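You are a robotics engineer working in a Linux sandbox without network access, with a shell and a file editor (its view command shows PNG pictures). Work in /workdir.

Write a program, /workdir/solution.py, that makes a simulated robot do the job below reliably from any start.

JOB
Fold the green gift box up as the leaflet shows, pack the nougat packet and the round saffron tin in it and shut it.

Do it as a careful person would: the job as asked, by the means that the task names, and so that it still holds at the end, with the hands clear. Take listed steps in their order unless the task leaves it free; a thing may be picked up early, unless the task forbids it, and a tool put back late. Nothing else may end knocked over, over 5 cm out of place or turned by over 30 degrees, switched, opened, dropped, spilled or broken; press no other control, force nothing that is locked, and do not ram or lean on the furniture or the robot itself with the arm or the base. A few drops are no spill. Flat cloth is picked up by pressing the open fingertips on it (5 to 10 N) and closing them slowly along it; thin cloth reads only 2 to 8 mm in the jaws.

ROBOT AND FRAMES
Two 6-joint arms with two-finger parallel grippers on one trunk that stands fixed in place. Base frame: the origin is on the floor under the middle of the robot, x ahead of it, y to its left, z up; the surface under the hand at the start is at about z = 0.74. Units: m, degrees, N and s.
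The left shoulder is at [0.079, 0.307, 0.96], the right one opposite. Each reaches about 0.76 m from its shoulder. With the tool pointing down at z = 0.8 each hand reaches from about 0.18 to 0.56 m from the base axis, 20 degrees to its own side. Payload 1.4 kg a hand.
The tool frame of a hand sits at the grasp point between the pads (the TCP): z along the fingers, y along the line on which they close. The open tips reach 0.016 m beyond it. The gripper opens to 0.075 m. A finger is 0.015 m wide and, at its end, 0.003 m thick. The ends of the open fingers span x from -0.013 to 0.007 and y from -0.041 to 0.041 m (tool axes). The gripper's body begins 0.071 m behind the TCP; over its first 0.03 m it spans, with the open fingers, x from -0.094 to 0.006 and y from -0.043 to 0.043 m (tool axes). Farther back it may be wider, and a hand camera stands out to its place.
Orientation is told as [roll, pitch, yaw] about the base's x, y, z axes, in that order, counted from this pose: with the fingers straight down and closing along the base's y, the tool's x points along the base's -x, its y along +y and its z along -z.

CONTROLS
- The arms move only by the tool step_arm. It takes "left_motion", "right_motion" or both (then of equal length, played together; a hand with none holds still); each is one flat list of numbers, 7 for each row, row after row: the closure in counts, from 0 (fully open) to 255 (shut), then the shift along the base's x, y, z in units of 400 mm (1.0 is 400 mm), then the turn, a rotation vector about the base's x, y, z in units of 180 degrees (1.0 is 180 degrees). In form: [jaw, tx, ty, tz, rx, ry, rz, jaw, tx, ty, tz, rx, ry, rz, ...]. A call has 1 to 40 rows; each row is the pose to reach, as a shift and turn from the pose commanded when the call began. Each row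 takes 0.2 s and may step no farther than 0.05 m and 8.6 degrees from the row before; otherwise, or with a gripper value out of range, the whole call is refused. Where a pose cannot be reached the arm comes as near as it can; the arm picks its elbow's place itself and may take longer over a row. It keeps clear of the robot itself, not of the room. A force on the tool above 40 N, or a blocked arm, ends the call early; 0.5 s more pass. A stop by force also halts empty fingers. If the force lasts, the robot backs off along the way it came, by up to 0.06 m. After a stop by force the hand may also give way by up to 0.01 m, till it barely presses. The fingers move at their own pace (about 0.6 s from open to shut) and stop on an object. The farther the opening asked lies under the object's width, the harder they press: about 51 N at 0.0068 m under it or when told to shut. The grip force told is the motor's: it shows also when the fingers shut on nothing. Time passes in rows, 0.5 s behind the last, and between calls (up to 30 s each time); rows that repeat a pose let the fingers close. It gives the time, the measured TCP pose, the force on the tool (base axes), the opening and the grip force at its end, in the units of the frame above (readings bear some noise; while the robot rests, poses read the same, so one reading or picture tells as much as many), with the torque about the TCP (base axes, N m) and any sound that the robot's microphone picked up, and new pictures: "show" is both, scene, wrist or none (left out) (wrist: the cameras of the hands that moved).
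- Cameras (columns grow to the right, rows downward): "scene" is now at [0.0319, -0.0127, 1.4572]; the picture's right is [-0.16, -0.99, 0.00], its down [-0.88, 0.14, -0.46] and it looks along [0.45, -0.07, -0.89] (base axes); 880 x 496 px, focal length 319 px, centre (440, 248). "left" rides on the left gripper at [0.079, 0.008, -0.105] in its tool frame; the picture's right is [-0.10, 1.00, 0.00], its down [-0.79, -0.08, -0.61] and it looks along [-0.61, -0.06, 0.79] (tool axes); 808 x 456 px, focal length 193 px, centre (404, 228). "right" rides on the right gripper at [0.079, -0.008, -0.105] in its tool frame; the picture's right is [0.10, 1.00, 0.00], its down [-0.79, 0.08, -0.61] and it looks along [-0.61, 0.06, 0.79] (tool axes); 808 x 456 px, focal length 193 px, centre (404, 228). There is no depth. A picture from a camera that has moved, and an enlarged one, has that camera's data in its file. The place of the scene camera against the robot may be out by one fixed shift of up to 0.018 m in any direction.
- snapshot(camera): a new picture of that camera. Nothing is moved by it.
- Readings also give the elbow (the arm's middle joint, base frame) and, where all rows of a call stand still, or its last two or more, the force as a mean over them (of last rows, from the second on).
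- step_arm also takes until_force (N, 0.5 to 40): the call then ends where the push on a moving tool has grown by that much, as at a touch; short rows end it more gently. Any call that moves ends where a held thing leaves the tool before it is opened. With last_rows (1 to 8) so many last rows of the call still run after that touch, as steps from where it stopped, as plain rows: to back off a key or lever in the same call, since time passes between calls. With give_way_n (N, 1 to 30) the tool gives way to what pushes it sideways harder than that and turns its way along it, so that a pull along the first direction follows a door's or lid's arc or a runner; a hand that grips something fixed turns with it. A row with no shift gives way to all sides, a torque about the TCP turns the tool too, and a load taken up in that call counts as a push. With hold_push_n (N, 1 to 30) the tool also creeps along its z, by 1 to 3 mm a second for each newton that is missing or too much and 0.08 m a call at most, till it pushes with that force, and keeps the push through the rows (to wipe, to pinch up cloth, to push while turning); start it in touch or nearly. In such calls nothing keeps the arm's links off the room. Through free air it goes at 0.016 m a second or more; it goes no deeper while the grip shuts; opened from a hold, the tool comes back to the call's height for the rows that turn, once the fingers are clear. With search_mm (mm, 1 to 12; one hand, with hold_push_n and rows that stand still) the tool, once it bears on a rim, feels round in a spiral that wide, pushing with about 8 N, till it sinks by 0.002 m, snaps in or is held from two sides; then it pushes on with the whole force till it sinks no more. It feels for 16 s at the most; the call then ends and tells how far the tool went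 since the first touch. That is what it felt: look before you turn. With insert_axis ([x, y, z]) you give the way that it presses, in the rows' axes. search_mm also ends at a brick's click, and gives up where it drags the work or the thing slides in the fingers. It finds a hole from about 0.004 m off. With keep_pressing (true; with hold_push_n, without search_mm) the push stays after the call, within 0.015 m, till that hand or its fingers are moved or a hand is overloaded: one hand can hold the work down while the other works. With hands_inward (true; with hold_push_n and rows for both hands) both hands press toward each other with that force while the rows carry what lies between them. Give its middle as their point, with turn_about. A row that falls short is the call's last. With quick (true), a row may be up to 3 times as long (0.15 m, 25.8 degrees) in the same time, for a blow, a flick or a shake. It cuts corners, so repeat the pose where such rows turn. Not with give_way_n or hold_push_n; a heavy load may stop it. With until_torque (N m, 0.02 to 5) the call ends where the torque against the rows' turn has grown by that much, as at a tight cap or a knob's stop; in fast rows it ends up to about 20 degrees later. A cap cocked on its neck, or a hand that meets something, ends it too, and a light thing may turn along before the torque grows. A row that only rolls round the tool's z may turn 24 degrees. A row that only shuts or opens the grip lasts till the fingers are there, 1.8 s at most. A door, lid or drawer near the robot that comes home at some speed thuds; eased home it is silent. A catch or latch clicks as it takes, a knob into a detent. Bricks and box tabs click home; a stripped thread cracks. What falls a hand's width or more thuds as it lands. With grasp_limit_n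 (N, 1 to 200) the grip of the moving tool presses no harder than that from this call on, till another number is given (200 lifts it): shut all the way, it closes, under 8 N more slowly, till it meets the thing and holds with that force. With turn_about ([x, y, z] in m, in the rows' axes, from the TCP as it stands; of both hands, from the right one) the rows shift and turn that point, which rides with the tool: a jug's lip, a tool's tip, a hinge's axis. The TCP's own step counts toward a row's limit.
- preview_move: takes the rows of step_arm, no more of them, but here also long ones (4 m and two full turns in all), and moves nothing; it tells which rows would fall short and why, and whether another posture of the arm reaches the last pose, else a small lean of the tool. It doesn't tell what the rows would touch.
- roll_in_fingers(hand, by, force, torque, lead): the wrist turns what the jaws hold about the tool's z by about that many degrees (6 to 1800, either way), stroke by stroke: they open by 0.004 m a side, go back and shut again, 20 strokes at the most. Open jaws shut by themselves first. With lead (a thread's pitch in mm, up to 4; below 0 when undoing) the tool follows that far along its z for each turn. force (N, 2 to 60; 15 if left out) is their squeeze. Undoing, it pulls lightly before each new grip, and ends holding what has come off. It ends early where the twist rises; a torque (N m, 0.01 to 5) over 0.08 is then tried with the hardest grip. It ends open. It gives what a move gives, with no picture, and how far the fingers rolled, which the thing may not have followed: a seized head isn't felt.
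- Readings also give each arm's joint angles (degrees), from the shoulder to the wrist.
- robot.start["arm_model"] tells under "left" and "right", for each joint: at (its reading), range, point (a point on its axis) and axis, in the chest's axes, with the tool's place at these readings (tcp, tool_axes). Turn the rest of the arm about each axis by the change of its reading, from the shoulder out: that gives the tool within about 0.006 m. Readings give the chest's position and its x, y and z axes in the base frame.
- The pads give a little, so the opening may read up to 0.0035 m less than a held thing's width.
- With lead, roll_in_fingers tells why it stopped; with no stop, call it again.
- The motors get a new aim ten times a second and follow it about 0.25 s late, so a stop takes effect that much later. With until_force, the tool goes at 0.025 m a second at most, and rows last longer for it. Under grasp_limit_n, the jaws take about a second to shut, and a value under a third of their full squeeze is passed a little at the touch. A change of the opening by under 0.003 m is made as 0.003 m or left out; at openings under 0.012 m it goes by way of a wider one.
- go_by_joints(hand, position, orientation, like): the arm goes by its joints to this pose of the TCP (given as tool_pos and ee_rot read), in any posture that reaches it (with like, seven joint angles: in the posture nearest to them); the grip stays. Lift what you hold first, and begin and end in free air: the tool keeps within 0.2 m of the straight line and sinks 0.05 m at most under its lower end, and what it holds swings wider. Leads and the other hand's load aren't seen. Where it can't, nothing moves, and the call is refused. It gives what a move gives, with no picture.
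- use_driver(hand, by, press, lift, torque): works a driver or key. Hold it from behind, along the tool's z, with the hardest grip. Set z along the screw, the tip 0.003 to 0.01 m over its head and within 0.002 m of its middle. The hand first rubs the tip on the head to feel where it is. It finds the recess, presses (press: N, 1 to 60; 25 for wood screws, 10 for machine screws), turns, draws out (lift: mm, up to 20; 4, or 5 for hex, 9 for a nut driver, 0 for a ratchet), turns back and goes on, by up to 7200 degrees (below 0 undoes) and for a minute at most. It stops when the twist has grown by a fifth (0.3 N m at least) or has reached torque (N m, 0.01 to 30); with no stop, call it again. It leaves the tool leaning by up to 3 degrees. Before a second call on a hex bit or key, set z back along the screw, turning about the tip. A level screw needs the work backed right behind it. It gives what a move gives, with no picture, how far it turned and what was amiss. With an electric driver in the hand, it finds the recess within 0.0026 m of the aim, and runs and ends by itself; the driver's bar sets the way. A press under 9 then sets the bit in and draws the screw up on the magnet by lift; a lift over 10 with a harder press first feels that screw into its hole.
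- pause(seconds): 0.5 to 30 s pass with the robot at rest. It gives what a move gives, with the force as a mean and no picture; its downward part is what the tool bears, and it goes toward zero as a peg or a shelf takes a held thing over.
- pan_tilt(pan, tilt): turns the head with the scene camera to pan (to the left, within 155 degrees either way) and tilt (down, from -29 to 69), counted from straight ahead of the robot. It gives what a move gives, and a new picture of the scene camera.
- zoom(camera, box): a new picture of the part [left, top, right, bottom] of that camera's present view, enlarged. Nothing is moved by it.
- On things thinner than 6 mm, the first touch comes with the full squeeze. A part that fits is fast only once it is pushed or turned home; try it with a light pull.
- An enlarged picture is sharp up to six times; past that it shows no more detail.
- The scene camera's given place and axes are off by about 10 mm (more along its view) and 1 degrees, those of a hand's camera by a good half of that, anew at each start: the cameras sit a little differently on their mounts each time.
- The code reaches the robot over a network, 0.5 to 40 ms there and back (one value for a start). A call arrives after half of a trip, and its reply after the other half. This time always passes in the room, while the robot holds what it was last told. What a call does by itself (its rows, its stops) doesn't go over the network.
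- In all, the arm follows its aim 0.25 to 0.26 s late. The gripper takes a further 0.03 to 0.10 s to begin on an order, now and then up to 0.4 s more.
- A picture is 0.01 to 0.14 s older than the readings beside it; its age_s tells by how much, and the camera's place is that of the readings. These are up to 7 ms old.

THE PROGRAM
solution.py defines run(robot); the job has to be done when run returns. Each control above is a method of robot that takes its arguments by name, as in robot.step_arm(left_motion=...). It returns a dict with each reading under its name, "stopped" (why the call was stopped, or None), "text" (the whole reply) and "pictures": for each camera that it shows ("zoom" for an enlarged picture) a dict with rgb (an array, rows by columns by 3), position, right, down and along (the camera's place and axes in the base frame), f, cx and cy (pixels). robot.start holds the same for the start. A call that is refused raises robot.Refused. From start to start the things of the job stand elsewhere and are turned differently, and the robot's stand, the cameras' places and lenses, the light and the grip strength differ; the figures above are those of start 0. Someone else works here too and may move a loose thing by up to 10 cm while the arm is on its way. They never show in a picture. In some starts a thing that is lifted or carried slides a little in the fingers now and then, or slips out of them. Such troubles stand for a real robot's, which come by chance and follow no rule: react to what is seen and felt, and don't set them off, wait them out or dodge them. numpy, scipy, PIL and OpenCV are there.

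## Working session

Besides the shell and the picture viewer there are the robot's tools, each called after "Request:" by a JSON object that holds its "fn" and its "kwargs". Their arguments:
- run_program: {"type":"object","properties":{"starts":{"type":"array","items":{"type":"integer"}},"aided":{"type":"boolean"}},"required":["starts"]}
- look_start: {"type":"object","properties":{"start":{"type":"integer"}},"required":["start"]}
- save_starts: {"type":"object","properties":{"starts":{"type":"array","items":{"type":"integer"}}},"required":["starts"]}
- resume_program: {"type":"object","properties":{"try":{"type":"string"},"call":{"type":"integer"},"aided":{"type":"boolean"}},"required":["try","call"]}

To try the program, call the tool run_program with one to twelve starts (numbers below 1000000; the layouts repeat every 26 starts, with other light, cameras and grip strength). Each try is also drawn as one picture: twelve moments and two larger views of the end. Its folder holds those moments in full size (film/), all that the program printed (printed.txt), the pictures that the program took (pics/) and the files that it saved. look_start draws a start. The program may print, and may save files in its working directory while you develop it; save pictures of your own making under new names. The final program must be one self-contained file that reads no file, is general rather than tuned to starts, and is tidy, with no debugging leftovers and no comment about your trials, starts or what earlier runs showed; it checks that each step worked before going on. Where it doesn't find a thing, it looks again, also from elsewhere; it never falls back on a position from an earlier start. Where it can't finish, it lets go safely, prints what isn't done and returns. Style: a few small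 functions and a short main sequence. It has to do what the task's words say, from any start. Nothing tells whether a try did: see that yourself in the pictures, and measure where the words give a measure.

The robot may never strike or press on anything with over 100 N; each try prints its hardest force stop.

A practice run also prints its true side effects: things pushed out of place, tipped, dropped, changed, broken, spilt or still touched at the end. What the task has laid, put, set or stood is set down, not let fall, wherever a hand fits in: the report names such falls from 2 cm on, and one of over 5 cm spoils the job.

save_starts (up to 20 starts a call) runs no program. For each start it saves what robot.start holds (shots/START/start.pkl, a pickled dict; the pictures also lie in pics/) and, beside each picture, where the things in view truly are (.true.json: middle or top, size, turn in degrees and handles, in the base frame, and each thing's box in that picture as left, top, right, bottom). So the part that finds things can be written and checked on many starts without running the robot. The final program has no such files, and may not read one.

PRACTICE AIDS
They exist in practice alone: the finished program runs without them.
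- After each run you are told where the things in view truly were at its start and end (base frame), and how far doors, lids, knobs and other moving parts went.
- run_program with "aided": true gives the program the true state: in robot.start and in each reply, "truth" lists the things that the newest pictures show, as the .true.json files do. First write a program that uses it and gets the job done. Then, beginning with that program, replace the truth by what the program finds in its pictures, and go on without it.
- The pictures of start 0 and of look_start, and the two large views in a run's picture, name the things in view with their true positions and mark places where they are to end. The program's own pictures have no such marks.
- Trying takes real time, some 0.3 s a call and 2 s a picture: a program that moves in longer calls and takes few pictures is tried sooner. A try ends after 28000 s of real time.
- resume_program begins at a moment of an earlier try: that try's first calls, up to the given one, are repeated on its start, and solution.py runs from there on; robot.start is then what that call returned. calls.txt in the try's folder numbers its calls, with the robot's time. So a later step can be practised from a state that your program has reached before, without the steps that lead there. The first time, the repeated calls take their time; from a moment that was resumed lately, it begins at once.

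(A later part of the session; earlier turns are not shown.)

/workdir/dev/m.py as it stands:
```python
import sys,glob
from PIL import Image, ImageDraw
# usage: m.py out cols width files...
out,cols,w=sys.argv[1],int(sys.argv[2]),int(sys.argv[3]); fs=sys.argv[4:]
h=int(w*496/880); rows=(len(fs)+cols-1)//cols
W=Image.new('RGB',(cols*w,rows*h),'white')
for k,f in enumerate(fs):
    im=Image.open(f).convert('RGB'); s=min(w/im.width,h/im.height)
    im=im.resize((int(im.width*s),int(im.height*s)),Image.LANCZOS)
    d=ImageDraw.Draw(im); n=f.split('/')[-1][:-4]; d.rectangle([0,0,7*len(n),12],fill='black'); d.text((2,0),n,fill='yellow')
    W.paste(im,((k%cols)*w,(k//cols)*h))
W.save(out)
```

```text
truly, at the end (base frame, m): green gift box middle [0.386, 0.126, 0.741], turned -91.0 degrees; green gift box inside top [0.39, 0.126, 0.743], turned -91.0 degrees; green gift box left wall top middle [0.389, 0.217, 0.801], turned to 79.7 degrees (shut 90.0, open 0.0); green gift box right wall top middle [0.384, 0.036, 0.801], turned to 79.6 degrees (shut 90.0, open 0.0); sweets board middle [0.504, -0.142, 0.744], turned -166.0 degrees; green gift box left front ear middle [0.357, 0.217, 0.77], turned to 89.5 degrees (shut 90.0, open 0.0); green gift box left outer wall middle [0.389, 0.22, 0.771], turned to 89.6 degrees (shut 90.0, open 0.0); green gift box left inner wall middle [0.388, 0.213, 0.773], turned to 99.5 degrees (shut 90.0, open 0.0); green gift box left lid wing middle [0.389, 0.206, 0.777], turned to 96.4 degrees (shut 90.0, open 0.0); green gift box left back ear middle [0.42, 0.216, 0.769], turned to 89.5 degrees (shut 90.0, open 0.0); green gift box right outer wall middle [0.384, 0.033, 0.771], turned to 89.6 degrees (shut 90.0, open 0.0); green gift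 box right front ear middle [0.352, 0.037, 0.77], turned to 89.5 degrees (shut 90.0, open 0.0); green gift box right inner wall middle [0.384, 0.04, 0.773], turned to 99.6 degrees (shut 90.0, open 0.0); green gift box right back ear middle [0.415, 0.036, 0.769], turned to 89.5 degrees (shut 90.0, open 0.0); green gift box right lid wing middle [0.385, 0.049, 0.777], turned to 103.3 degrees (shut 90.0, open 0.0); green gift box lid middle [0.387, 0.126, 0.798], turned to 91.5 degrees (shut 90.0, open 0.0)
truly, parts that move: green gift box front wall turns from 90 (shut) to 0 (open) degrees: 0 at the start, 0 to 161.6 on the way, 89.3 at the end; green gift box right front ear turns from 90 (shut) to 0 (open) degrees: -0 at the start, -78.9 to 154.5 on the way, 89.5 at the end; green gift box right outer wall turns from 90 (shut) to 0 (open) degrees: -0 at the start, -1.3 to 90.4 on the way, 89.6 at the end; green gift box left front ear turns from 90 (shut) to 0 (open) degrees: -0 at the start, -78.9 to 156.7 on the way, 89.5 at the end; green gift box right wall top turns from 90 (shut) to 0 (open) degrees: 0 at the start, -0.1 to 96.3 on the way, 79.6 at the end; green gift box back wall turns from 90 (shut) to 0 (open) degrees: -0 at the start, -0 to 162.4 on the way, 91.3 at the end; green gift box left outer wall turns from 90 (shut) to 0 (open) degrees: -0 at the start, -1.2 to 90.5 on the way, 89.6 at the end; green gift box right inner wall turns from 90 (shut) to 0 (open) degrees: 0 at the start, 0 to 109.4 on the way, 99.6 at the end
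The box is folded, packed and shut.

start 189: the program ran to its end; ended at 1036 s after 407 calls; force stops 0; side effects: none; picture: runs/147_start189/film.png
truly, at the start (base frame, m): green gift box middle [0.395, 0.1, 0.741], turned -90.0 degrees; nougat packet middle [0.407, -0.232, 0.756], turned -4.0 degrees; green gift box inside top [0.399, 0.1, 0.743], turned -90.0 degrees; round saffron tin middle [0.4, -0.325, 0.756], turned -4.0 degrees; sweets board middle [0.403, -0.28, 0.744], turned -4.0 degrees; green gift box right inner wall middle [0.395, -0.088, 0.741], turned to 0.0 degrees (shut 90.0, open 0.0); green gift box front wall middle [0.309, 0.1, 0.741], turned to 0.0 degrees (shut 90.0, open 0.0); green gift box right wall top middle [0.395, -0.056, 0.741], turned to 0.0 degrees (shut 90.0, open 0.0); green gift box right front ear middle [0.31, -0.015, 0.741], turned to -0.0 degrees (shut 90.0, open 0.0); green gift box right outer wall middle [0.395, -0.023, 0.741], turned to -0.0 degrees (shut 90.0, open 0.0); green gift box left front ear middle [0.31, 0.215, 0.741], turned to -0.0 degrees (shut 90.0, open 0.0); green gift box left outer wall middle [0.395, 0.223, 0.741], turned to -0.0 degrees (shut 90.0, open 0.0); green gift box right back ear middle [0.48, -0.015, 0.741], turned to 0.0 degrees (shut 90.0, open 0.0); green gift box left wall top middle [0.395, 0.256, 0.741], turned to 0.0 degrees (shut 90.0, open 0.0); green gift box back wall middle [0.481, 0.1, 0.741], turned to -0.0 degrees (shut 90.0, open 0.0); green gift box left inner wall middle [0.395, 0.288, 0.741], turned to 0.0 degrees (shut 90.0, open 0.0)
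truly, at the end (base frame, m): green gift box middle [0.392, 0.119, 0.741], turned -92.0 degrees; nougat packet middle [0.396, 0.15, 0.751], turned 0.0 degrees; green gift box inside top [0.396, 0.119, 0.743], turned -92.0 degrees; round saffron tin middle [0.388, 0.085, 0.751], turned -1.0 degrees; sweets board middle [0.403, -0.28, 0.744], turned -4.0 degrees; green gift box left wall top middle [0.396, 0.209, 0.801], turned to 79.7 degrees (shut 90.0, open 0.0); green gift box right wall top middle [0.389, 0.029, 0.801], turned to 79.6 degrees (shut 90.0, open 0.0); green gift box left front ear middle [0.364, 0.21, 0.77], turned to 89.5 degrees (shut 90.0, open 0.0); green gift box left outer wall middle [0.396, 0.212, 0.771], turned to 89.6 degrees (shut 90.0, open 0.0); green gift box left inner wall middle [0.396, 0.205, 0.773], turned to 99.5 degrees (shut 90.0, open 0.0); green gift box right outer wall middle [0.388, 0.025, 0.771], turned to 89.6 degrees (shut 90.0, open 0.0); green gift box right front ear middle [0.357, 0.03, 0.77], turned to 89.5 degrees (shut 90.0, open 0.0); green gift box left lid wing middle [0.396, 0.198, 0.777], turned to 95.9 degrees (shut 90.0, open 0.0); green gift box right inner wall middle [0.389, 0.032, 0.773], turned to 99.6 degrees (shut 90.0, open 0.0); green gift box left back ear middle [0.427, 0.207, 0.769], turned to 89.5 degrees (shut 90.0, open 0.0); green gift box right lid wing middle [0.39, 0.042, 0.777], turned to 103.3 degrees (shut 90.0, open 0.0)
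truly, parts that move: green gift box right inner wall turns from 90 (shut) to 0 (open) degrees: 0 at the start, 0 to 108.2 on the way, 99.6 at the end; green gift box front wall turns from 90 (shut) to 0 (open) degrees: 0 at the start, 0 to 161.5 on the way, 89.3 at the end; green gift box right wall top turns from 90 (shut) to 0 (open) degrees: 0 at the start, -0.1 to 93.2 on the way, 79.6 at the end; green gift box right front ear turns from 90 (shut) to 0 (open) degrees: -0 at the start, -78.9 to 151.4 on the way, 89.5 at the end; green gift box right outer wall turns from 90 (shut) to 0 (open) degrees: -0 at the start, -1.7 to 90.6 on the way, 89.6 at the end; green gift box left front ear turns from 90 (shut) to 0 (open) degrees: -0 at the start, -78.9 to 156.1 on the way, 89.5 at the end; green gift box left outer wall turns from 90 (shut) to 0 (open) degrees: -0 at the start, -1.4 to 90.6 on the way, 89.6 at the end; green gift box right back ear turns from 90 (shut) to 0 (open) degrees: 0 at the start, -78 to 157.1 on the way, 89.5 at the end
The box is folded, packed and shut.

start 191: the program ran to its end; ended at 1037 s after 401 calls; force stops 0; side effects: none; picture: runs/147_start191/film.png
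truly, at the start (base frame, m): green gift box middle [0.295, 0.15, 0.741], turned -90.0 degrees; nougat packet middle [0.326, -0.221, 0.756], turned -37.0 degrees; green gift box inside top [0.299, 0.15, 0.743], turned -90.0 degrees; round saffron tin middle [0.27, -0.295, 0.756], turned -37.0 degrees; sweets board middle [0.297, -0.259, 0.744], turned -37.0 degrees; green gift box front wall middle [0.209, 0.15, 0.741], turned to 0.0 degrees (shut 90.0, open 0.0); green gift box right front ear middle [0.21, 0.035, 0.741], turned to -0.0 degrees (shut 90.0, open 0.0); green gift box right outer wall middle [0.295, 0.027, 0.741], turned to -0.0 degrees (shut 90.0, open 0.0); green gift box right inner wall middle [0.295, -0.038, 0.741], turned to 0.0 degrees (shut 90.0, open 0.0); green gift box right wall top middle [0.295, -0.006, 0.741], turned to 0.0 degrees (shut 90.0, open 0.0); green gift box back wall middle [0.381, 0.15, 0.741], turned to -0.0 degrees (shut 90.0, open 0.0); green gift box right back ear middle [0.38, 0.035, 0.741], turned to 0.0 degrees (shut 90.0, open 0.0); green gift box left front ear middle [0.21, 0.265, 0.741], turned to -0.0 degrees (shut 90.0, open 0.0); green gift box left outer wall middle [0.295, 0.273, 0.741], turned to -0.0 degrees (shut 90.0, open 0.0); green gift box left back ear middle [0.38, 0.265, 0.741], turned to 0.0 degrees (shut 90.0, open 0.0); green gift box left wall top middle [0.295, 0.306, 0.741], turned to 0.0 degrees (shut 90.0, open 0.0)
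truly, at the end (base frame, m): green gift box middle [0.418, 0.115, 0.741], turned -89.0 degrees; nougat packet middle [0.417, 0.147, 0.751], turned 3.0 degrees; green gift box inside top [0.422, 0.115, 0.743], turned -89.0 degrees; round saffron tin middle [0.418, 0.083, 0.751], turned -115.0 degrees; sweets board middle [0.297, -0.259, 0.744], turned -37.0 degrees; green gift box left wall top middle [0.417, 0.206, 0.801], turned to 79.7 degrees (shut 90.0, open 0.0); green gift box right wall top middle [0.419, 0.025, 0.801], turned to 79.6 degrees (shut 90.0, open 0.0); green gift box left front ear middle [0.385, 0.205, 0.77], turned to 89.5 degrees (shut 90.0, open 0.0); green gift box left outer wall middle [0.417, 0.209, 0.771], turned to 89.6 degrees (shut 90.0, open 0.0); green gift box right front ear middle [0.388, 0.025, 0.77], turned to 89.5 degrees (shut 90.0, open 0.0); green gift box right outer wall middle [0.42, 0.022, 0.771], turned to 89.6 degrees (shut 90.0, open 0.0); green gift box left inner wall middle [0.417, 0.202, 0.773], turned to 99.5 degrees (shut 90.0, open 0.0); green gift box right inner wall middle [0.419, 0.029, 0.773], turned to 99.6 degrees (shut 90.0, open 0.0); green gift box left lid wing middle [0.418, 0.195, 0.777], turned to 95.5 degrees (shut 90.0, open 0.0); green gift box right lid wing middle [0.42, 0.038, 0.777], turned to 103.3 degrees (shut 90.0, open 0.0); green gift box left back ear middle [0.448, 0.206, 0.769], turned to 89.5 degrees (shut 90.0, open 0.0)
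truly, parts that move: green gift box front wall turns from 90 (shut) to 0 (open) degrees: 0 at the start, 0 to 161.6 on the way, 89.3 at the end; green gift box right front ear turns from 90 (shut) to 0 (open) degrees: -0 at the start, -78.9 to 154 on the way, 89.5 at the end; green gift box right outer wall turns from 90 (shut) to 0 (open) degrees: -0 at the start, -1.5 to 90.4 on the way, 89.6 at the end; green gift box right inner wall turns from 90 (shut) to 0 (open) degrees: 0 at the start, 0 to 110.8 on the way, 99.6 at the end; green gift box right wall top turns from 90 (shut) to 0 (open) degrees: 0 at the start, -0.1 to 95.5 on the way, 79.6 at the end; green gift box back wall turns from 90 (shut) to 0 (open) degrees: -0 at the start, -0 to 162.1 on the way, 90.9 at the end; green gift box right back ear turns from 90 (shut) to 0 (open) degrees: 0 at the start, -77.6 to 156.6 on the way, 89.5 at the end; green gift box left front ear turns from 90 (shut) to 0 (open) degrees: -0 at the start, -78.9 to 155.2 on the way, 89.5 at the end
The box is folded, packed and shut.

start 192: the program ran to its end; ended at 1063 s after 414 calls; force stops 0; side effects: none; picture: runs/147_start192/film.png
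truly, at the start (base frame, m): green gift box middle [0.445, 0.25, 0.741], turned -90.0 degrees; nougat packet middle [0.529, -0.126, 0.756], turned 44.0 degrees; green gift box inside top [0.449, 0.25, 0.743], turned -90.0 degrees; round saffron tin middle [0.593, -0.193, 0.756], turned 44.0 degrees; green gift box front wall middle [0.359, 0.25, 0.741], turned to 0.0 degrees (shut 90.0, open 0.0); green gift box left front ear middle [0.36, 0.365, 0.741], turned to -0.0 degrees (shut 90.0, open 0.0); green gift box right front ear middle [0.36, 0.135, 0.741], turned to -0.0 degrees (shut 90.0, open 0.0); green gift box left outer wall middle [0.445, 0.373, 0.741], turned to -0.0 degrees (shut 90.0, open 0.0); green gift box right outer wall middle [0.445, 0.127, 0.741], turned to -0.0 degrees (shut 90.0, open 0.0); green gift box left wall top middle [0.445, 0.406, 0.741], turned to 0.0 degrees (shut 90.0, open 0.0); green gift box back wall middle [0.531, 0.25, 0.741], turned to -0.0 degrees (shut 90.0, open 0.0); green gift box right wall top middle [0.445, 0.094, 0.741], turned to 0.0 degrees (shut 90.0, open 0.0); green gift box left inner wall middle [0.445, 0.438, 0.741], turned to 0.0 degrees (shut 90.0, open 0.0); green gift box left back ear middle [0.53, 0.365, 0.741], turned to 0.0 degrees (shut 90.0, open 0.0); green gift box right inner wall middle [0.445, 0.062, 0.741], turned to 0.0 degrees (shut 90.0, open 0.0); green gift box right back ear middle [0.53, 0.135, 0.741], turned to 0.0 degrees (shut 90.0, open 0.0)
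truly, at the end (base frame, m): green gift box middle [0.382, 0.127, 0.741], turned -87.0 degrees; green gift box inside top [0.386, 0.127, 0.743], turned -87.0 degrees; green gift box left wall top middle [0.377, 0.217, 0.801], turned to 81.4 degrees (shut 90.0, open 0.0); green gift box right wall top middle [0.387, 0.037, 0.801], turned to 80.3 degrees (shut 90.0, open 0.0); green gift box left outer wall middle [0.377, 0.22, 0.771], turned to 89.6 degrees (shut 90.0, open 0.0); green gift box left front ear middle [0.346, 0.215, 0.77], turned to 89.5 degrees (shut 90.0, open 0.0); green gift box left inner wall middle [0.378, 0.213, 0.773], turned to 97.8 degrees (shut 90.0, open 0.0); green gift box left lid wing middle [0.379, 0.207, 0.777], turned to 95.8 degrees (shut 90.0, open 0.0); green gift box right outer wall middle [0.387, 0.034, 0.771], turned to 89.6 degrees (shut 90.0, open 0.0); green gift box right front ear middle [0.355, 0.035, 0.77], turned to 89.5 degrees (shut 90.0, open 0.0); green gift box left back ear middle [0.409, 0.219, 0.769], turned to 89.5 degrees (shut 90.0, open 0.0); green gift box right inner wall middle [0.386, 0.041, 0.773], turned to 98.9 degrees (shut 90.0, open 0.0); green gift box right lid wing middle [0.387, 0.05, 0.777], turned to 103.3 degrees (shut 90.0, open 0.0); green gift box right back ear middle [0.418, 0.039, 0.769], turned to 89.5 degrees (shut 90.0, open 0.0); sweets board middle [0.562, -0.161, 0.744], turned 44.0 degrees; green gift box lid middle [0.383, 0.127, 0.798], turned to 91.5 degrees (shut 90.0, open 0.0)
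truly, parts that move: green gift box front wall turns from 90 (shut) to 0 (open) degrees: 0 at the start, 0 to 161.6 on the way, 89.3 at the end; green gift box left front ear turns from 90 (shut) to 0 (open) degrees: -0 at the start, -78.9 to 157.9 on the way, 89.5 at the end; green gift box right front ear turns from 90 (shut) to 0 (open) degrees: -0 at the start, -78.9 to 158.4 on the way, 89.5 at the end; green gift box left outer wall turns from 90 (shut) to 0 (open) degrees: -0 at the start, -0.8 to 90.5 on the way, 89.6 at the end; green gift box right outer wall turns from 90 (shut) to 0 (open) degrees: -0 at the start, -1.8 to 90.6 on the way, 89.6 at the end; green gift box left wall top turns from 90 (shut) to 0 (open) degrees: 0 at the start, -0.1 to 99.2 on the way, 81.4 at the end; green gift box back wall turns from 90 (shut) to 0 (open) degrees: -0 at the start, -0 to 162.4 on the way, 90.9 at the end; green gift box right wall top turns from 90 (shut) to 0 (open) degrees: 0 at the start, -0.1 to 98.1 on the way, 80.3 at the end
The box is folded, packed and shut.

start 195: the program ran to its end; ended at 1054 s after 421 calls; force stops 1, the hardest at 40 N; side effects: none; picture: runs/147_start195/film.png
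truly, at the start (base frame, m): green gift box middle [0.395, 0.1, 0.741], turned -90.0 degrees; nougat packet middle [0.498, -0.268, 0.756], turned -31.0 degrees; green gift box inside top [0.399, 0.1, 0.743], turned -90.0 degrees; round saffron tin middle [0.45, -0.348, 0.756], turned -31.0 degrees; green gift box front wall middle [0.309, 0.1, 0.741], turned to 0.0 degrees (shut 90.0, open 0.0); green gift box left front ear middle [0.31, 0.215, 0.741], turned to -0.0 degrees (shut 90.0, open 0.0); green gift box right front ear middle [0.31, -0.015, 0.741], turned to -0.0 degrees (shut 90.0, open 0.0); green gift box left outer wall middle [0.395, 0.223, 0.741], turned to -0.0 degrees (shut 90.0, open 0.0); green gift box right outer wall middle [0.395, -0.023, 0.741], turned to -0.0 degrees (shut 90.0, open 0.0); green gift box back wall middle [0.481, 0.1, 0.741], turned to -0.0 degrees (shut 90.0, open 0.0); green gift box left wall top middle [0.395, 0.256, 0.741], turned to 0.0 degrees (shut 90.0, open 0.0); green gift box right wall top middle [0.395, -0.056, 0.741], turned to 0.0 degrees (shut 90.0, open 0.0); green gift box left back ear middle [0.48, 0.215, 0.741], turned to 0.0 degrees (shut 90.0, open 0.0); green gift box left inner wall middle [0.395, 0.288, 0.741], turned to 0.0 degrees (shut 90.0, open 0.0); green gift box right back ear middle [0.48, -0.015, 0.741], turned to 0.0 degrees (shut 90.0, open 0.0); green gift box right inner wall middle [0.395, -0.088, 0.741], turned to 0.0 degrees (shut 90.0, open 0.0)
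truly, at the end (base frame, m): green gift box middle [0.399, 0.11, 0.741], turned -95.0 degrees; green gift box inside top [0.403, 0.11, 0.743], turned -95.0 degrees; green gift box left wall top middle [0.407, 0.2, 0.801], turned to 81.0 degrees (shut 90.0, open 0.0); green gift box right wall top middle [0.391, 0.02, 0.801], turned to 80.3 degrees (shut 90.0, open 0.0); green gift box left front ear middle [0.375, 0.203, 0.77], turned to 89.5 degrees (shut 90.0, open 0.0); green gift box left outer wall middle [0.407, 0.203, 0.771], turned to 89.6 degrees (shut 90.0, open 0.0); green gift box right outer wall middle [0.391, 0.017, 0.771], turned to 89.6 degrees (shut 90.0, open 0.0); green gift box right front ear middle [0.359, 0.023, 0.77], turned to 89.5 degrees (shut 90.0, open 0.0); green gift box left inner wall middle [0.406, 0.196, 0.773], turned to 98.2 degrees (shut 90.0, open 0.0); green gift box right inner wall middle [0.391, 0.024, 0.773], turned to 98.9 degrees (shut 90.0, open 0.0); green gift box left lid wing middle [0.406, 0.189, 0.777], turned to 96.6 degrees (shut 90.0, open 0.0); green gift box right lid wing middle [0.393, 0.033, 0.777], turned to 103.3 degrees (shut 90.0, open 0.0); green gift box right back ear middle [0.422, 0.018, 0.769], turned to 89.5 degrees (shut 90.0, open 0.0); green gift box left back ear middle [0.438, 0.197, 0.769], turned to 89.5 degrees (shut 90.0, open 0.0); sweets board middle [0.473, -0.309, 0.744], turned -31.0 degrees; green gift box lid middle [0.399, 0.11, 0.798], turned to 91.5 degrees (shut 90.0, open 0.0)
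truly, parts that move: green gift box front wall turns from 90 (shut) to 0 (open) degrees: 0 at the start, 0 to 161.6 on the way, 89.3 at the end; green gift box left front ear turns from 90 (shut) to 0 (open) degrees: -0 at the start, -78.9 to 157.1 on the way, 89.5 at the end; green gift box right front ear turns from 90 (shut) to 0 (open) degrees: -0 at the start, -78.9 to 156.6 on the way, 89.5 at the end; green gift box left outer wall turns from 90 (shut) to 0 (open) degrees: -0 at the start, -2.4 to 90.4 on the way, 89.6 at the end; green gift box right outer wall turns from 90 (shut) to 0 (open) degrees: -0 at the start, -1.4 to 90.4 on the way, 89.6 at the end; green gift box back wall turns from 90 (shut) to 0 (open) degrees: -0 at the start, -0 to 162.3 on the way, 90.9 at the end; green gift box left wall top turns from 90 (shut) to 0 (open) degrees: 0 at the start, -0.1 to 99.4 on the way, 81 at the end; green gift box right wall top turns from 90 (shut) to 0 (open) degrees: 0 at the start, -0.1 to 96 on the way, 80.3 at the end
Interrupted: the hand does not hold the nougat packet
The box is folded, packed and shut.

start 197: the program ran to its end; ended at 1051 s after 412 calls; force stops 0; side effects: none; picture: runs/147_start197/film.png
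truly, at the start (base frame, m): green gift box middle [0.445, 0.15, 0.741], turned -90.0 degrees; nougat packet middle [0.539, -0.248, 0.756], turned 72.0 degrees; green gift box inside top [0.449, 0.15, 0.743], turned -90.0 degrees; round saffron tin middle [0.627, -0.277, 0.756], turned 72.0 degrees; green gift box front wall middle [0.359, 0.15, 0.741], turned to 0.0 degrees (shut 90.0, open 0.0); green gift box right front ear middle [0.36, 0.035, 0.741], turned to -0.0 degrees (shut 90.0, open 0.0); green gift box left front ear middle [0.36, 0.265, 0.741], turned to -0.0 degrees (shut 90.0, open 0.0); green gift box right outer wall middle [0.445, 0.027, 0.741], turned to -0.0 degrees (shut 90.0, open 0.0); green gift box right wall top middle [0.445, -0.006, 0.741], turned to 0.0 degrees (shut 90.0, open 0.0); green gift box left outer wall middle [0.445, 0.273, 0.741], turned to -0.0 degrees (shut 90.0, open 0.0); green gift box right inner wall middle [0.445, -0.038, 0.741], turned to 0.0 degrees (shut 90.0, open 0.0); green gift box back wall middle [0.531, 0.15, 0.741], turned to -0.0 degrees (shut 90.0, open 0.0); green gift box left wall top middle [0.445, 0.306, 0.741], turned to 0.0 degrees (shut 90.0, open 0.0); green gift box right back ear middle [0.53, 0.035, 0.741], turned to 0.0 degrees (shut 90.0, open 0.0); green gift box left inner wall middle [0.445, 0.338, 0.741], turned to 0.0 degrees (shut 90.0, open 0.0); green gift box left back ear middle [0.53, 0.265, 0.741], turned to 0.0 degrees (shut 90.0, open 0.0)
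truly, at the end (base frame, m): green gift box middle [0.382, 0.125, 0.741], turned -88.0 degrees; green gift box inside top [0.386, 0.126, 0.743], turned -88.0 degrees; green gift box left wall top middle [0.379, 0.216, 0.801], turned to 79.7 degrees (shut 90.0, open 0.0); green gift box right wall top middle [0.386, 0.035, 0.801], turned to 79.5 degrees (shut 90.0, open 0.0); green gift box left outer wall middle [0.378, 0.219, 0.771], turned to 89.6 degrees (shut 90.0, open 0.0); green gift box left front ear middle [0.347, 0.214, 0.77], turned to 89.5 degrees (shut 90.0, open 0.0); green gift box left inner wall middle [0.379, 0.212, 0.773], turned to 99.5 degrees (shut 90.0, open 0.0); green gift box left lid wing middle [0.38, 0.205, 0.777], turned to 95.8 degrees (shut 90.0, open 0.0); green gift box left back ear middle [0.41, 0.217, 0.769], turned to 89.5 degrees (shut 90.0, open 0.0); green gift box right front ear middle [0.354, 0.034, 0.77], turned to 89.5 degrees (shut 90.0, open 0.0); green gift box right outer wall middle [0.386, 0.032, 0.771], turned to 89.6 degrees (shut 90.0, open 0.0); green gift box right inner wall middle [0.386, 0.039, 0.773], turned to 99.7 degrees (shut 90.0, open 0.0); green gift box right lid wing middle [0.386, 0.049, 0.777], turned to 103.3 degrees (shut 90.0, open 0.0); green gift box right back ear middle [0.417, 0.037, 0.769], turned to 89.5 degrees (shut 90.0, open 0.0); green gift box lid middle [0.383, 0.126, 0.798], turned to 91.5 degrees (shut 90.0, open 0.0); green gift box front wall middle [0.326, 0.123, 0.771], turned to 89.3 degrees (shut 90.0, open 0.0)
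truly, parts that move: green gift box front wall turns from 90 (shut) to 0 (open) degrees: 0 at the start, 0 to 161.6 on the way, 89.3 at the end; green gift box right front ear turns from 90 (shut) to 0 (open) degrees: -0 at the start, -78.9 to 153.9 on the way, 89.5 at the end; green gift box left front ear turns from 90 (shut) to 0 (open) degrees: -0 at the start, -78.9 to 156.4 on the way, 89.5 at the end; green gift box right outer wall turns from 90 (shut) to 0 (open) degrees: -0 at the start, -2 to 90.5 on the way, 89.6 at the end; green gift box right wall top turns from 90 (shut) to 0 (open) degrees: 0 at the start, -0.1 to 95.9 on the way, 79.5 at the end; green gift box left outer wall turns from 90 (shut) to 0 (open) degrees: -0 at the start, -2.1 to 90.4 on the way, 89.6 at the end; green gift box right inner wall turns from 90 (shut) to 0 (open) degrees: 0 at the start, 0 to 111 on the way, 99.7 at the end; green gift box back wall turns from 90 (shut) to 0 (open) degrees: -0 at the start, -0.1 to 162.4 on the way, 91.3 at the end
The box is folded, packed and shut.

start 200: the program ran to its end; ended at 1041 s after 411 calls; force stops 0; side effects: none; picture: runs/147_start200/film.png
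truly, at the start (base frame, m): green gift box middle [0.392, 0.163, 0.741], turned -89.0 degrees; nougat packet middle [0.411, -0.302, 0.756], turned -174.0 degrees; green gift box inside top [0.396, 0.163, 0.743], turned -89.0 degrees; round saffron tin middle [0.401, -0.21, 0.756], turned -174.0 degrees; green gift box front wall middle [0.307, 0.162, 0.741], turned to 0.0 degrees (shut 90.0, open 0.0); green gift box back wall middle [0.478, 0.164, 0.741], turned to -0.0 degrees (shut 90.0, open 0.0); green gift box left front ear middle [0.306, 0.276, 0.741], turned to -0.0 degrees (shut 90.0, open 0.0); green gift box left outer wall middle [0.391, 0.286, 0.741], turned to -0.0 degrees (shut 90.0, open 0.0); green gift box right front ear middle [0.309, 0.047, 0.741], turned to -0.0 degrees (shut 90.0, open 0.0); green gift box right outer wall middle [0.394, 0.04, 0.741], turned to -0.0 degrees (shut 90.0, open 0.0); green gift box left wall top middle [0.39, 0.319, 0.741], turned to 0.0 degrees (shut 90.0, open 0.0); green gift box left back ear middle [0.475, 0.279, 0.741], turned to 0.0 degrees (shut 90.0, open 0.0); green gift box right wall top middle [0.394, 0.007, 0.741], turned to 0.0 degrees (shut 90.0, open 0.0); green gift box right back ear middle [0.479, 0.049, 0.741], turned to 0.0 degrees (shut 90.0, open 0.0); green gift box left inner wall middle [0.39, 0.351, 0.741], turned to 0.0 degrees (shut 90.0, open 0.0); green gift box right inner wall middle [0.395, -0.025, 0.741], turned to 0.0 degrees (shut 90.0, open 0.0)
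truly, at the end (base frame, m): green gift box middle [0.395, 0.119, 0.741], turned -94.0 degrees; nougat packet middle [0.4, 0.15, 0.751], turned 178.0 degrees; green gift box inside top [0.399, 0.118, 0.743], turned -94.0 degrees; round saffron tin middle [0.394, 0.087, 0.751], turned -176.0 degrees; sweets board middle [0.406, -0.254, 0.744], turned -174.0 degrees; green gift box left wall top middle [0.401, 0.209, 0.801], turned to 79.7 degrees (shut 90.0, open 0.0); green gift box right wall top middle [0.39, 0.029, 0.801], turned to 79.4 degrees (shut 90.0, open 0.0); green gift box left front ear middle [0.369, 0.211, 0.77], turned to 89.5 degrees (shut 90.0, open 0.0); green gift box left outer wall middle [0.402, 0.212, 0.771], turned to 89.6 degrees (shut 90.0, open 0.0); green gift box left inner wall middle [0.401, 0.205, 0.773], turned to 99.5 degrees (shut 90.0, open 0.0); green gift box right outer wall middle [0.389, 0.025, 0.771], turned to 89.6 degrees (shut 90.0, open 0.0); green gift box right front ear middle [0.358, 0.031, 0.77], turned to 89.5 degrees (shut 90.0, open 0.0); green gift box left lid wing middle [0.401, 0.198, 0.777], turned to 95.6 degrees (shut 90.0, open 0.0); green gift box right inner wall middle [0.39, 0.032, 0.773], turned to 99.8 degrees (shut 90.0, open 0.0); green gift box left back ear middle [0.432, 0.207, 0.769], turned to 89.5 degrees (shut 90.0, open 0.0); green gift box right lid wing middle [0.391, 0.042, 0.777], turned to 103.3 degrees (shut 90.0, open 0.0)
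truly, parts that move: green gift box front wall turns from 90 (shut) to 0 (open) degrees: 0 at the start, 0 to 161.5 on the way, 89.3 at the end; green gift box back wall turns from 90 (shut) to 0 (open) degrees: -0 at the start, -0 to 162.1 on the way, 91.3 at the end; green gift box left front ear turns from 90 (shut) to 0 (open) degrees: -0 at the start, -78.9 to 156.8 on the way, 89.5 at the end; green gift box left outer wall turns from 90 (shut) to 0 (open) degrees: -0 at the start, -0.7 to 90.4 on the way, 89.6 at the end; green gift box right front ear turns from 90 (shut) to 0 (open) degrees: -0 at the start, -78.9 to 156.8 on the way, 89.5 at the end; green gift box right outer wall turns from 90 (shut) to 0 (open) degrees: -0 at the start, -1.3 to 90.4 on the way, 89.6 at the end; green gift box left wall top turns from 90 (shut) to 0 (open) degrees: 0 at the start, -0.1 to 99.5 on the way, 79.7 at the end; green gift box left back ear turns from 90 (shut) to 0 (open) degrees: 0 at the start, -77.5 to 159.4 on the way, 89.5 at the end
The box is folded, packed and shut.

start 202: the program ran to its end; ended at 1070 s after 419 calls; force stops 0; side effects: none; picture: runs/147_start202/film.png
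truly, at the start (base frame, m): green gift box middle [0.395, 0.05, 0.741], turned -90.0 degrees; nougat packet middle [0.439, -0.407, 0.756], turned 172.0 degrees; green gift box inside top [0.399, 0.05, 0.743], turned -90.0 degrees; round saffron tin middle [0.452, -0.315, 0.756], turned 172.0 degrees; green gift box left inner wall middle [0.395, 0.238, 0.741], turned to 0.0 degrees (shut 90.0, open 0.0); green gift box left wall top middle [0.395, 0.206, 0.741], turned to 0.0 degrees (shut 90.0, open 0.0); green gift box left front ear middle [0.31, 0.165, 0.741], turned to -0.0 degrees (shut 90.0, open 0.0); green gift box left outer wall middle [0.395, 0.173, 0.741], turned to -0.0 degrees (shut 90.0, open 0.0); sweets board middle [0.446, -0.359, 0.744], turned 172.0 degrees; green gift box left back ear middle [0.48, 0.165, 0.741], turned to 0.0 degrees (shut 90.0, open 0.0); green gift box front wall middle [0.309, 0.05, 0.741], turned to 0.0 degrees (shut 90.0, open 0.0); green gift box left lid wing middle [0.566, 0.153, 0.741], turned to 0.0 degrees (shut 90.0, open 0.0)
truly, at the end (base frame, m): green gift box middle [0.386, 0.13, 0.741], turned -91.0 degrees; green gift box inside top [0.39, 0.13, 0.743], turned -91.0 degrees; green gift box left wall top middle [0.388, 0.22, 0.801], turned to 79.5 degrees (shut 90.0, open 0.0); green gift box right wall top middle [0.385, 0.04, 0.801], turned to 80.8 degrees (shut 90.0, open 0.0); green gift box left front ear middle [0.356, 0.221, 0.77], turned to 89.5 degrees (shut 90.0, open 0.0); green gift box left outer wall middle [0.388, 0.224, 0.771], turned to 89.6 degrees (shut 90.0, open 0.0); green gift box left inner wall middle [0.388, 0.217, 0.773], turned to 99.7 degrees (shut 90.0, open 0.0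); green gift box right outer wall middle [0.385, 0.037, 0.771], turned to 89.6 degrees (shut 90.0, open 0.0); green gift box left lid wing middle [0.388, 0.21, 0.777], turned to 95.8 degrees (shut 90.0, open 0.0); green gift box right front ear middle [0.353, 0.041, 0.77], turned to 89.5 degrees (shut 90.0, open 0.0); green gift box right inner wall middle [0.385, 0.044, 0.773], turned to 98.4 degrees (shut 90.0, open 0.0); green gift box left back ear middle [0.419, 0.22, 0.769], turned to 89.5 degrees (shut 90.0, open 0.0); green gift box right lid wing middle [0.386, 0.053, 0.777], turned to 103.3 degrees (shut 90.0, open 0.0); green gift box right back ear middle [0.416, 0.04, 0.769], turned to 89.5 degrees (shut 90.0, open 0.0); sweets board middle [0.446, -0.362, 0.744], turned 172.0 degrees; green gift box lid middle [0.387, 0.13, 0.798], turned to 91.5 degrees (shut 90.0, open 0.0)
truly, parts that move: green gift box left inner wall turns from 90 (shut) to 0 (open) degrees: 0 at the start, 0 to 107.4 on the way, 99.7 at the end; green gift box left wall top turns from 90 (shut) to 0 (open) degrees: 0 at the start, -0.1 to 99.3 on the way, 79.5 at the end; green gift box left front ear turns from 90 (shut) to 0 (open) degrees: -0 at the start, -78.9 to 156.5 on the way, 89.5 at the end; green gift box left outer wall turns from 90 (shut) to 0 (open) degrees: -0 at the start, -1.9 to 90.5 on the way, 89.6 at the end; green gift box left back ear turns from 90 (shut) to 0 (open) degrees: 0 at the start, -78.4 to 155.8 on the way, 89.5 at the end; green gift box front wall turns from 90 (shut) to 0 (open) degrees: 0 at the start, 0 to 161.5 on the way, 89.3 at the end; green gift box left lid wing turns from 90 (shut) to 0 (open) degrees: 0 at the start, -0.3 to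 172 on the way, 95.8 at the end; green gift box right inner wall turns from 90 (shut) to 0 (open) degrees: 0 at the start, 0 to 111.2 on the way, 98.4 at the end
The box is folded, packed and shut.

start 205: the program ran to its end; ended at 1062 s after 417 calls; force stops 0; side effects: none; picture: runs/147_start205/film.png
truly, at the start (base frame, m): green gift box middle [0.395, 0.25, 0.741], turned -90.0 degrees; nougat packet middle [0.423, -0.114, 0.756], turned -77.0 degrees; green gift box inside top [0.399, 0.25, 0.743], turned -90.0 degrees; round saffron tin middle [0.332, -0.134, 0.756], turned -77.0 degrees; green gift box front wall middle [0.309, 0.25, 0.741], turned to 0.0 degrees (shut 90.0, open 0.0); green gift box left front ear middle [0.31, 0.365, 0.741], turned to -0.0 degrees (shut 90.0, open 0.0); green gift box left outer wall middle [0.395, 0.373, 0.741], turned to -0.0 degrees (shut 90.0, open 0.0); green gift box left wall top middle [0.395, 0.406, 0.741], turned to 0.0 degrees (shut 90.0, open 0.0); green gift box left inner wall middle [0.395, 0.438, 0.741], turned to 0.0 degrees (shut 90.0, open 0.0); green gift box back wall middle [0.481, 0.25, 0.741], turned to -0.0 degrees (shut 90.0, open 0.0); green gift box right front ear middle [0.31, 0.135, 0.741], turned to -0.0 degrees (shut 90.0, open 0.0); green gift box left back ear middle [0.48, 0.365, 0.741], turned to 0.0 degrees (shut 90.0, open 0.0); green gift box right outer wall middle [0.395, 0.127, 0.741], turned to -0.0 degrees (shut 90.0, open 0.0); green gift box right wall top middle [0.395, 0.094, 0.741], turned to 0.0 degrees (shut 90.0, open 0.0); green gift box right back ear middle [0.48, 0.135, 0.741], turned to 0.0 degrees (shut 90.0, open 0.0);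 green gift box lid middle [0.566, 0.25, 0.741], turned to -0.0 degrees (shut 90.0, open 0.0)
truly, at the end (base frame, m): green gift box middle [0.395, 0.109, 0.741], turned -94.0 degrees; nougat packet middle [0.4, 0.139, 0.751], turned -3.0 degrees; green gift box inside top [0.399, 0.109, 0.743], turned -94.0 degrees; round saffron tin middle [0.401, 0.078, 0.751], turned -118.0 degrees; sweets board middle [0.376, -0.124, 0.744], turned -77.0 degrees; green gift box right wall top middle [0.39, 0.019, 0.801], turned to 79.9 degrees (shut 90.0, open 0.0); green gift box left wall top middle [0.401, 0.199, 0.801], turned to 80.5 degrees (shut 90.0, open 0.0); green gift box left front ear middle [0.369, 0.201, 0.77], turned to 89.5 degrees (shut 90.0, open 0.0); green gift box right outer wall middle [0.389, 0.016, 0.771], turned to 89.6 degrees (shut 90.0, open 0.0); green gift box left outer wall middle [0.401, 0.202, 0.771], turned to 89.6 degrees (shut 90.0, open 0.0); green gift box right front ear middle [0.358, 0.021, 0.77], turned to 89.5 degrees (shut 90.0, open 0.0); green gift box right inner wall middle [0.39, 0.023, 0.773], turned to 99.3 degrees (shut 90.0, open 0.0); green gift box left inner wall middle [0.401, 0.195, 0.773], turned to 98.7 degrees (shut 90.0, open 0.0); green gift box left lid wing middle [0.401, 0.188, 0.777], turned to 95.8 degrees (shut 90.0, open 0.0); green gift box right lid wing middle [0.391, 0.032, 0.777], turned to 103.3 degrees (shut 90.0, open 0.0); green gift box right back ear middle [0.421, 0.017, 0.769], turned to 89.5 degrees (shut 90.0, open 0.0)
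truly, parts that move: green gift box front wall turns from 90 (shut) to 0 (open) degrees: 0 at the start, 0 to 161.6 on the way, 89.3 at the end; green gift box left front ear turns from 90 (shut) to 0 (open) degrees: -0 at the start, -78.9 to 155 on the way, 89.5 at the end; green gift box left outer wall turns from 90 (shut) to 0 (open) degrees: -0 at the start, -1.3 to 90.4 on the way, 89.6 at the end; green gift box left wall top turns from 90 (shut) to 0 (open) degrees: 0 at the start, -0.1 to 99.1 on the way, 80.5 at the end; green gift box left inner wall turns from 90 (shut) to 0 (open) degrees: 0 at the start, 0 to 106.2 on the way, 98.7 at the end; green gift box back wall turns from 90 (shut) to 0 (open) degrees: -0 at the start, -0 to 162.4 on the way, 91.3 at the end; green gift box right front ear turns from 90 (shut) to 0 (open) degrees: -0 at the start, -78.9 to 157 on the way, 89.5 at the end; green gift box left back ear turns from 90 (shut) to 0 (open) degrees: 0 at the start, -78.5 to 156.8 on the way, 89.5 at the end
The box is folded, packed and shut.

start 207: the program ran to its end; ended at 1055 s after 415 calls; force stops 0; side effects: none; picture: runs/147_start207/film.png
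truly, at the start (base frame, m): green gift box middle [0.295, 0.05, 0.741], turned -90.0 degrees; nougat packet middle [0.348, -0.402, 0.756], turned -150.0 degrees; green gift box inside top [0.299, 0.05, 0.743], turned -90.0 degrees; round saffron tin middle [0.301, -0.322, 0.756], turned -150.0 degrees; sweets board middle [0.324, -0.361, 0.744], turned -150.0 degrees; green gift box left inner wall middle [0.295, 0.238, 0.741], turned to 0.0 degrees (shut 90.0, open 0.0); green gift box left wall top middle [0.295, 0.206, 0.741], turned to 0.0 degrees (shut 90.0, open 0.0); green gift box left outer wall middle [0.295, 0.173, 0.741], turned to -0.0 degrees (shut 90.0, open 0.0); green gift box right inner wall middle [0.295, -0.138, 0.741], turned to 0.0 degrees (shut 90.0, open 0.0); green gift box left back ear middle [0.38, 0.165, 0.741], turned to 0.0 degrees (shut 90.0, open 0.0); green gift box left front ear middle [0.21, 0.165, 0.741], turned to -0.0 degrees (shut 90.0, open 0.0); green gift box right wall top middle [0.295, -0.106, 0.741], turned to 0.0 degrees (shut 90.0, open 0.0); green gift box left lid wing middle [0.466, 0.153, 0.741], turned to 0.0 degrees (shut 90.0, open 0.0); green gift box right outer wall middle [0.295, -0.073, 0.741], turned to -0.0 degrees (shut 90.0, open 0.0); green gift box right back ear middle [0.38, -0.065, 0.741], turned to 0.0 degrees (shut 90.0, open 0.0); green gift box right lid wing middle [0.466, -0.054, 0.741], turned to 0.0 degrees (shut 90.0, open 0.0)
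truly, at the end (base frame, m): green gift box middle [0.409, 0.126, 0.741], turned -90.0 degrees; nougat packet middle [0.414, 0.157, 0.751], turned -180.0 degrees; green gift box inside top [0.413, 0.126, 0.743], turned -90.0 degrees; round saffron tin middle [0.415, 0.094, 0.751], turned 131.0 degrees; green gift box left wall top middle [0.408, 0.216, 0.801], turned to 80.2 degrees (shut 90.0, open 0.0); green gift box right wall top middle [0.409, 0.036, 0.801], turned to 80.4 degrees (shut 90.0, open 0.0); green gift box left front ear middle [0.376, 0.216, 0.77], turned to 89.5 degrees (shut 90.0, open 0.0); green gift box left outer wall middle [0.408, 0.22, 0.771], turned to 89.6 degrees (shut 90.0, open 0.0); green gift box left inner wall middle [0.408, 0.213, 0.773], turned to 99.0 degrees (shut 90.0, open 0.0); green gift box right front ear middle [0.377, 0.036, 0.77], turned to 89.5 degrees (shut 90.0, open 0.0); green gift box right outer wall middle [0.409, 0.033, 0.771], turned to 89.6 degrees (shut 90.0, open 0.0); green gift box left lid wing middle [0.409, 0.206, 0.777], turned to 95.4 degrees (shut 90.0, open 0.0); green gift box right inner wall middle [0.409, 0.04, 0.773], turned to 98.8 degrees (shut 90.0, open 0.0); green gift box left back ear middle [0.439, 0.216, 0.769], turned to 89.5 degrees (shut 90.0, open 0.0); green gift box right lid wing middle [0.41, 0.049, 0.777], turned to 103.3 degrees (shut 90.0, open 0.0); green gift box right back ear middle [0.44, 0.036, 0.769], turned to 89.5 degrees (shut 90.0, open 0.0)
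truly, parts that move: green gift box left inner wall turns from 90 (shut) to 0 (open) degrees: 0 at the start, 0 to 102.5 on the way, 99 at the end; green gift box left wall top turns from 90 (shut) to 0 (open) degrees: 0 at the start, -0.1 to 99.5 on the way, 80.2 at the end; green gift box left outer wall turns from 90 (shut) to 0 (open) degrees: -0 at the start, -1.6 to 90.4 on the way, 89.6 at the end; green gift box right inner wall turns from 90 (shut) to 0 (open) degrees: 0 at the start, 0 to 110.8 on the way, 98.8 at the end; green gift box left back ear turns from 90 (shut) to 0 (open) degrees: 0 at the start, -78.3 to 159 on the way, 89.5 at the end; green gift box left front ear turns from 90 (shut) to 0 (open) degrees: -0 at the start, -78.9 to 157.2 on the way, 89.5 at the end; green gift box right wall top turns from 90 (shut) to 0 (open) degrees: 0 at the start, -0.1 to 95.1 on the way, 80.4 at the end; green gift box left lid wing turns from 90 (shut) to 0 (open) degrees: 0 at the start, -0.3 to 172 on the way, 95.4 at the end
The box is folded, packed and shut.
```

```bash
cd /workdir && cmp solution.py /tmp/final_146.py && echo same && python3 dev/m.py /tmp/m.png 4 480 $(for r in runs/147_*; do ls $r/pics/*_zoom.png | tail -1; done); for r in runs/147_start184 runs/147_start186 runs/147_start195; do echo $r; ls $r/pics/*.png | tail -26 | xargs -n1 basename | tr '\n' ' '; echo; done; grep -v "step_arm$\|zoom$" runs/147_start195/calls.txt | head -20; ls runs/147_start195 runs/147_start195/film
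```

```text
same
runs/147_start184
218_zoom.png 226_zoom.png 229_zoom.png 254_zoom.png 257_zoom.png 282_zoom.png 284_zoom.png 299_zoom.png 309_zoom.png 330_zoom.png 339_zoom.png 341_zoom.png 350_zoom.png 372_zoom.png 374_zoom.png 376_right.png 393_zoom.png 395_zoom.png 397_zoom.png 399_right.png 416_zoom.png 418_zoom.png 424_zoom.png 435_zoom.png 448_zoom.png 468_zoom.png 
runs/147_start186
252_zoom.png 255_zoom.png 280_zoom.png 282_zoom.png 297_zoom.png 307_zoom.png 331_zoom.png 340_zoom.png 342_zoom.png 351_zoom.png 375_zoom.png 378_zoom.png 380_right.png 396_zoom.png 399_zoom.png 401_zoom.png 403_right.png 415_zoom.png 417_zoom.png 419_right.png 436_zoom.png 438_zoom.png 443_zoom.png 455_zoom.png 467_zoom.png 489_zoom.png 
runs/147_start195
239_zoom.png 241_zoom.png 267_zoom.png 269_zoom.png 284_zoom.png 293_zoom.png 316_zoom.png 324_zoom.png 326_zoom.png 336_zoom.png 359_zoom.png 361_zoom.png 363_right.png 375_zoom.png 377_zoom.png 379_right.png 396_zoom.png 398_zoom.png 400_zoom.png 402_right.png 419_zoom.png 421_zoom.png 426_zoom.png 438_zoom.png 450_zoom.png 473_zoom.png 
2 5.8 s pan_tilt
runs/147_start195:
calls.txt
film
film.png
pics
printed.txt
solution.py

runs/147_start195/film:
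00_0s.png
01_45s.png
02_69s.png
03_117s.png
04_176s.png
05_253s.png
06_326s.png
07_463s.png
08_642s.png
09_833s.png
10_924s.png
11_1054s.png
```

View /tmp/m.png

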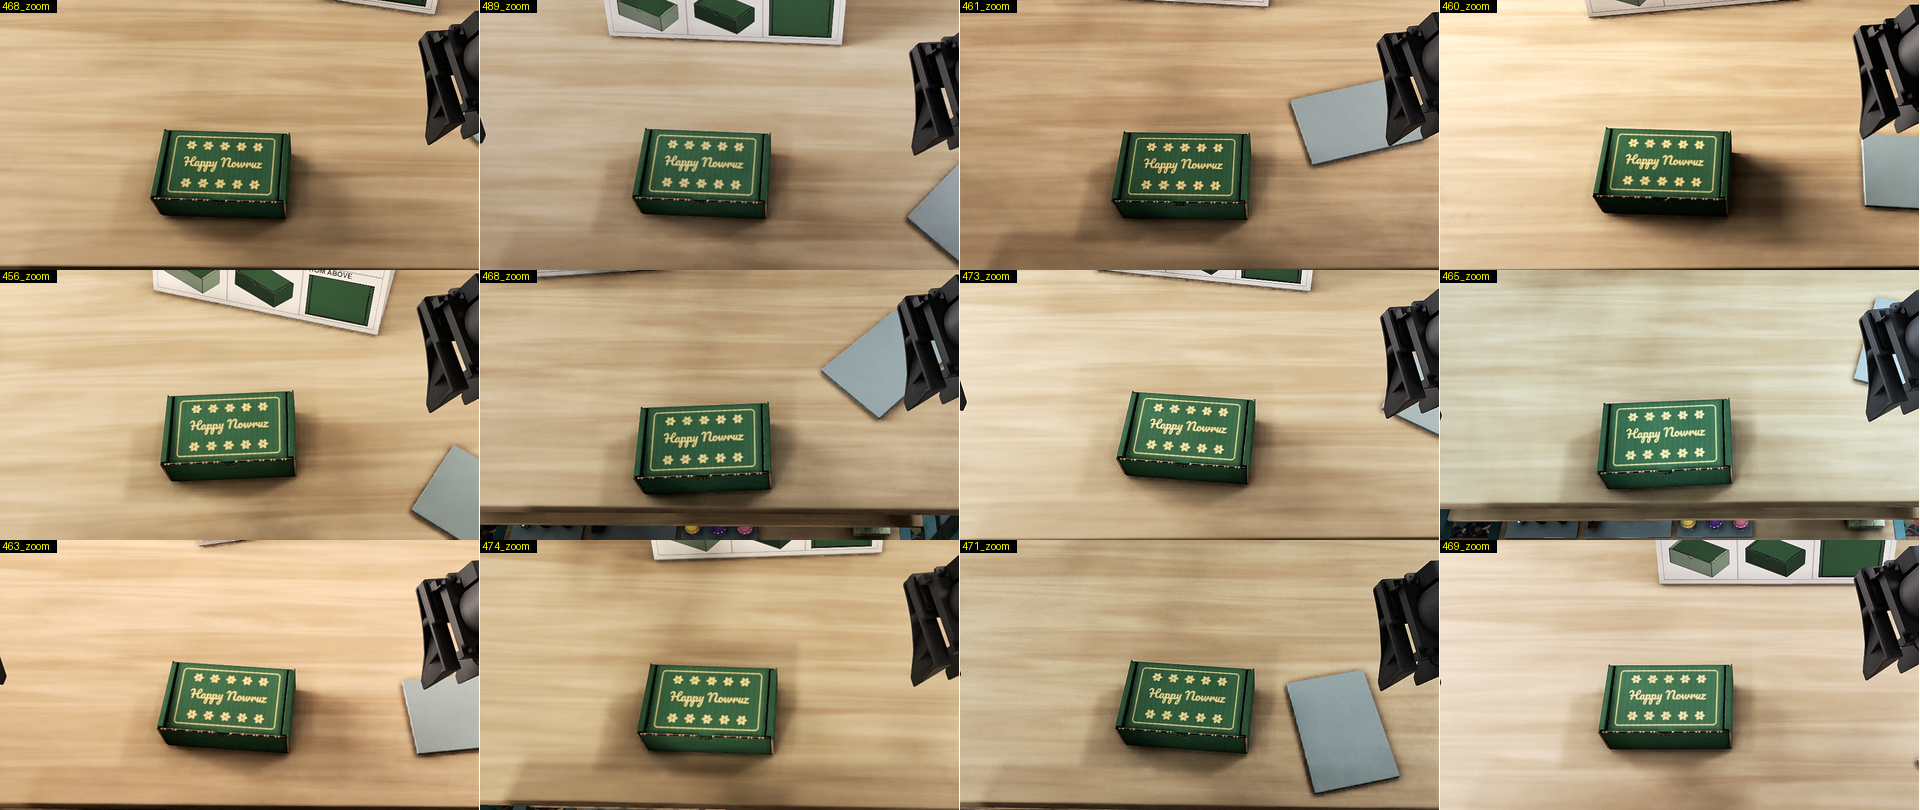

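```bash
cd /workdir && python3 dev/m.py /tmp/m.png 4 480 $(for r in runs/147_* runs/146_*; do ls $r/pics/*_zoom.png | tail -4 | head -1; done); A=runs/147_start186/pics; B=runs/147_start195/pics; python3 dev/m.py /tmp/m2.png 4 480 $A/401_zoom.png $A/403_right.png $A/417_zoom.png $A/419_right.png $B/361_zoom.png $B/363_right.png $B/377_zoom.png $B/379_right.png; grep -n "#" solution.py | cut -c1-170; grep -n "open(\|pickle\|truth\|LOG\|SAW" solution.py
```

```text
11:# Lengths are in mm. The box frame has its origin under the middle of the box's floor, x toward
12:# the lid, y to the left and z up. Hand poses are written for the left hand and mirrored for the right.
20:# Spheres (x, y, z, radius) that wrap the hand, in tool axes.
328:# The left half of the flat blank. Each panel: parent, a point on its crease, the turn that folds it, outline.
386:# Pale lines that show how a panel stands: its cut edges, or the front of the frame printed on the lid.
506:# Hand poses (fingertip, then lean, pitch and yaw) from which a hand's camera sees the flat blank.
643:# Where the box stands, and its yaw, once its right side is up.
645:# The way of a flat panel's edge as it is pried up: y, z and the panel's slope.
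648:# By an ear's angle: how high it is pushed, and the hand's lean, pitch and yaw.
653:# Rolling a side wall: the outer wall's angle, that of the two creases above it, the hand's lean, its opening and its force in y and z.
825:        # The lid's weight tips the box till a back wall that is bent so little lies on the table.
1092:# Each thing's place across the box, toward the right, and the force of its grip.
1094:# Places for the right hand, and the camera that looks for a thing meanwhile.
1096:# How much higher, and how far round a thing, the hand looks before it grips; glare may hide the thing from one side.
1108:        # Glare may wash out the tin's lid, but not its near side.
1120:    grain = np.float32(offsets.sum(2) % 2 * 0.06)  # This keeps plain ground from matching.
1228:# The lean and yaw of each hand at the side of the upright lid, and its turn on the way there.
1372:# Each step: its name, its check, its action and what they apply to.
```

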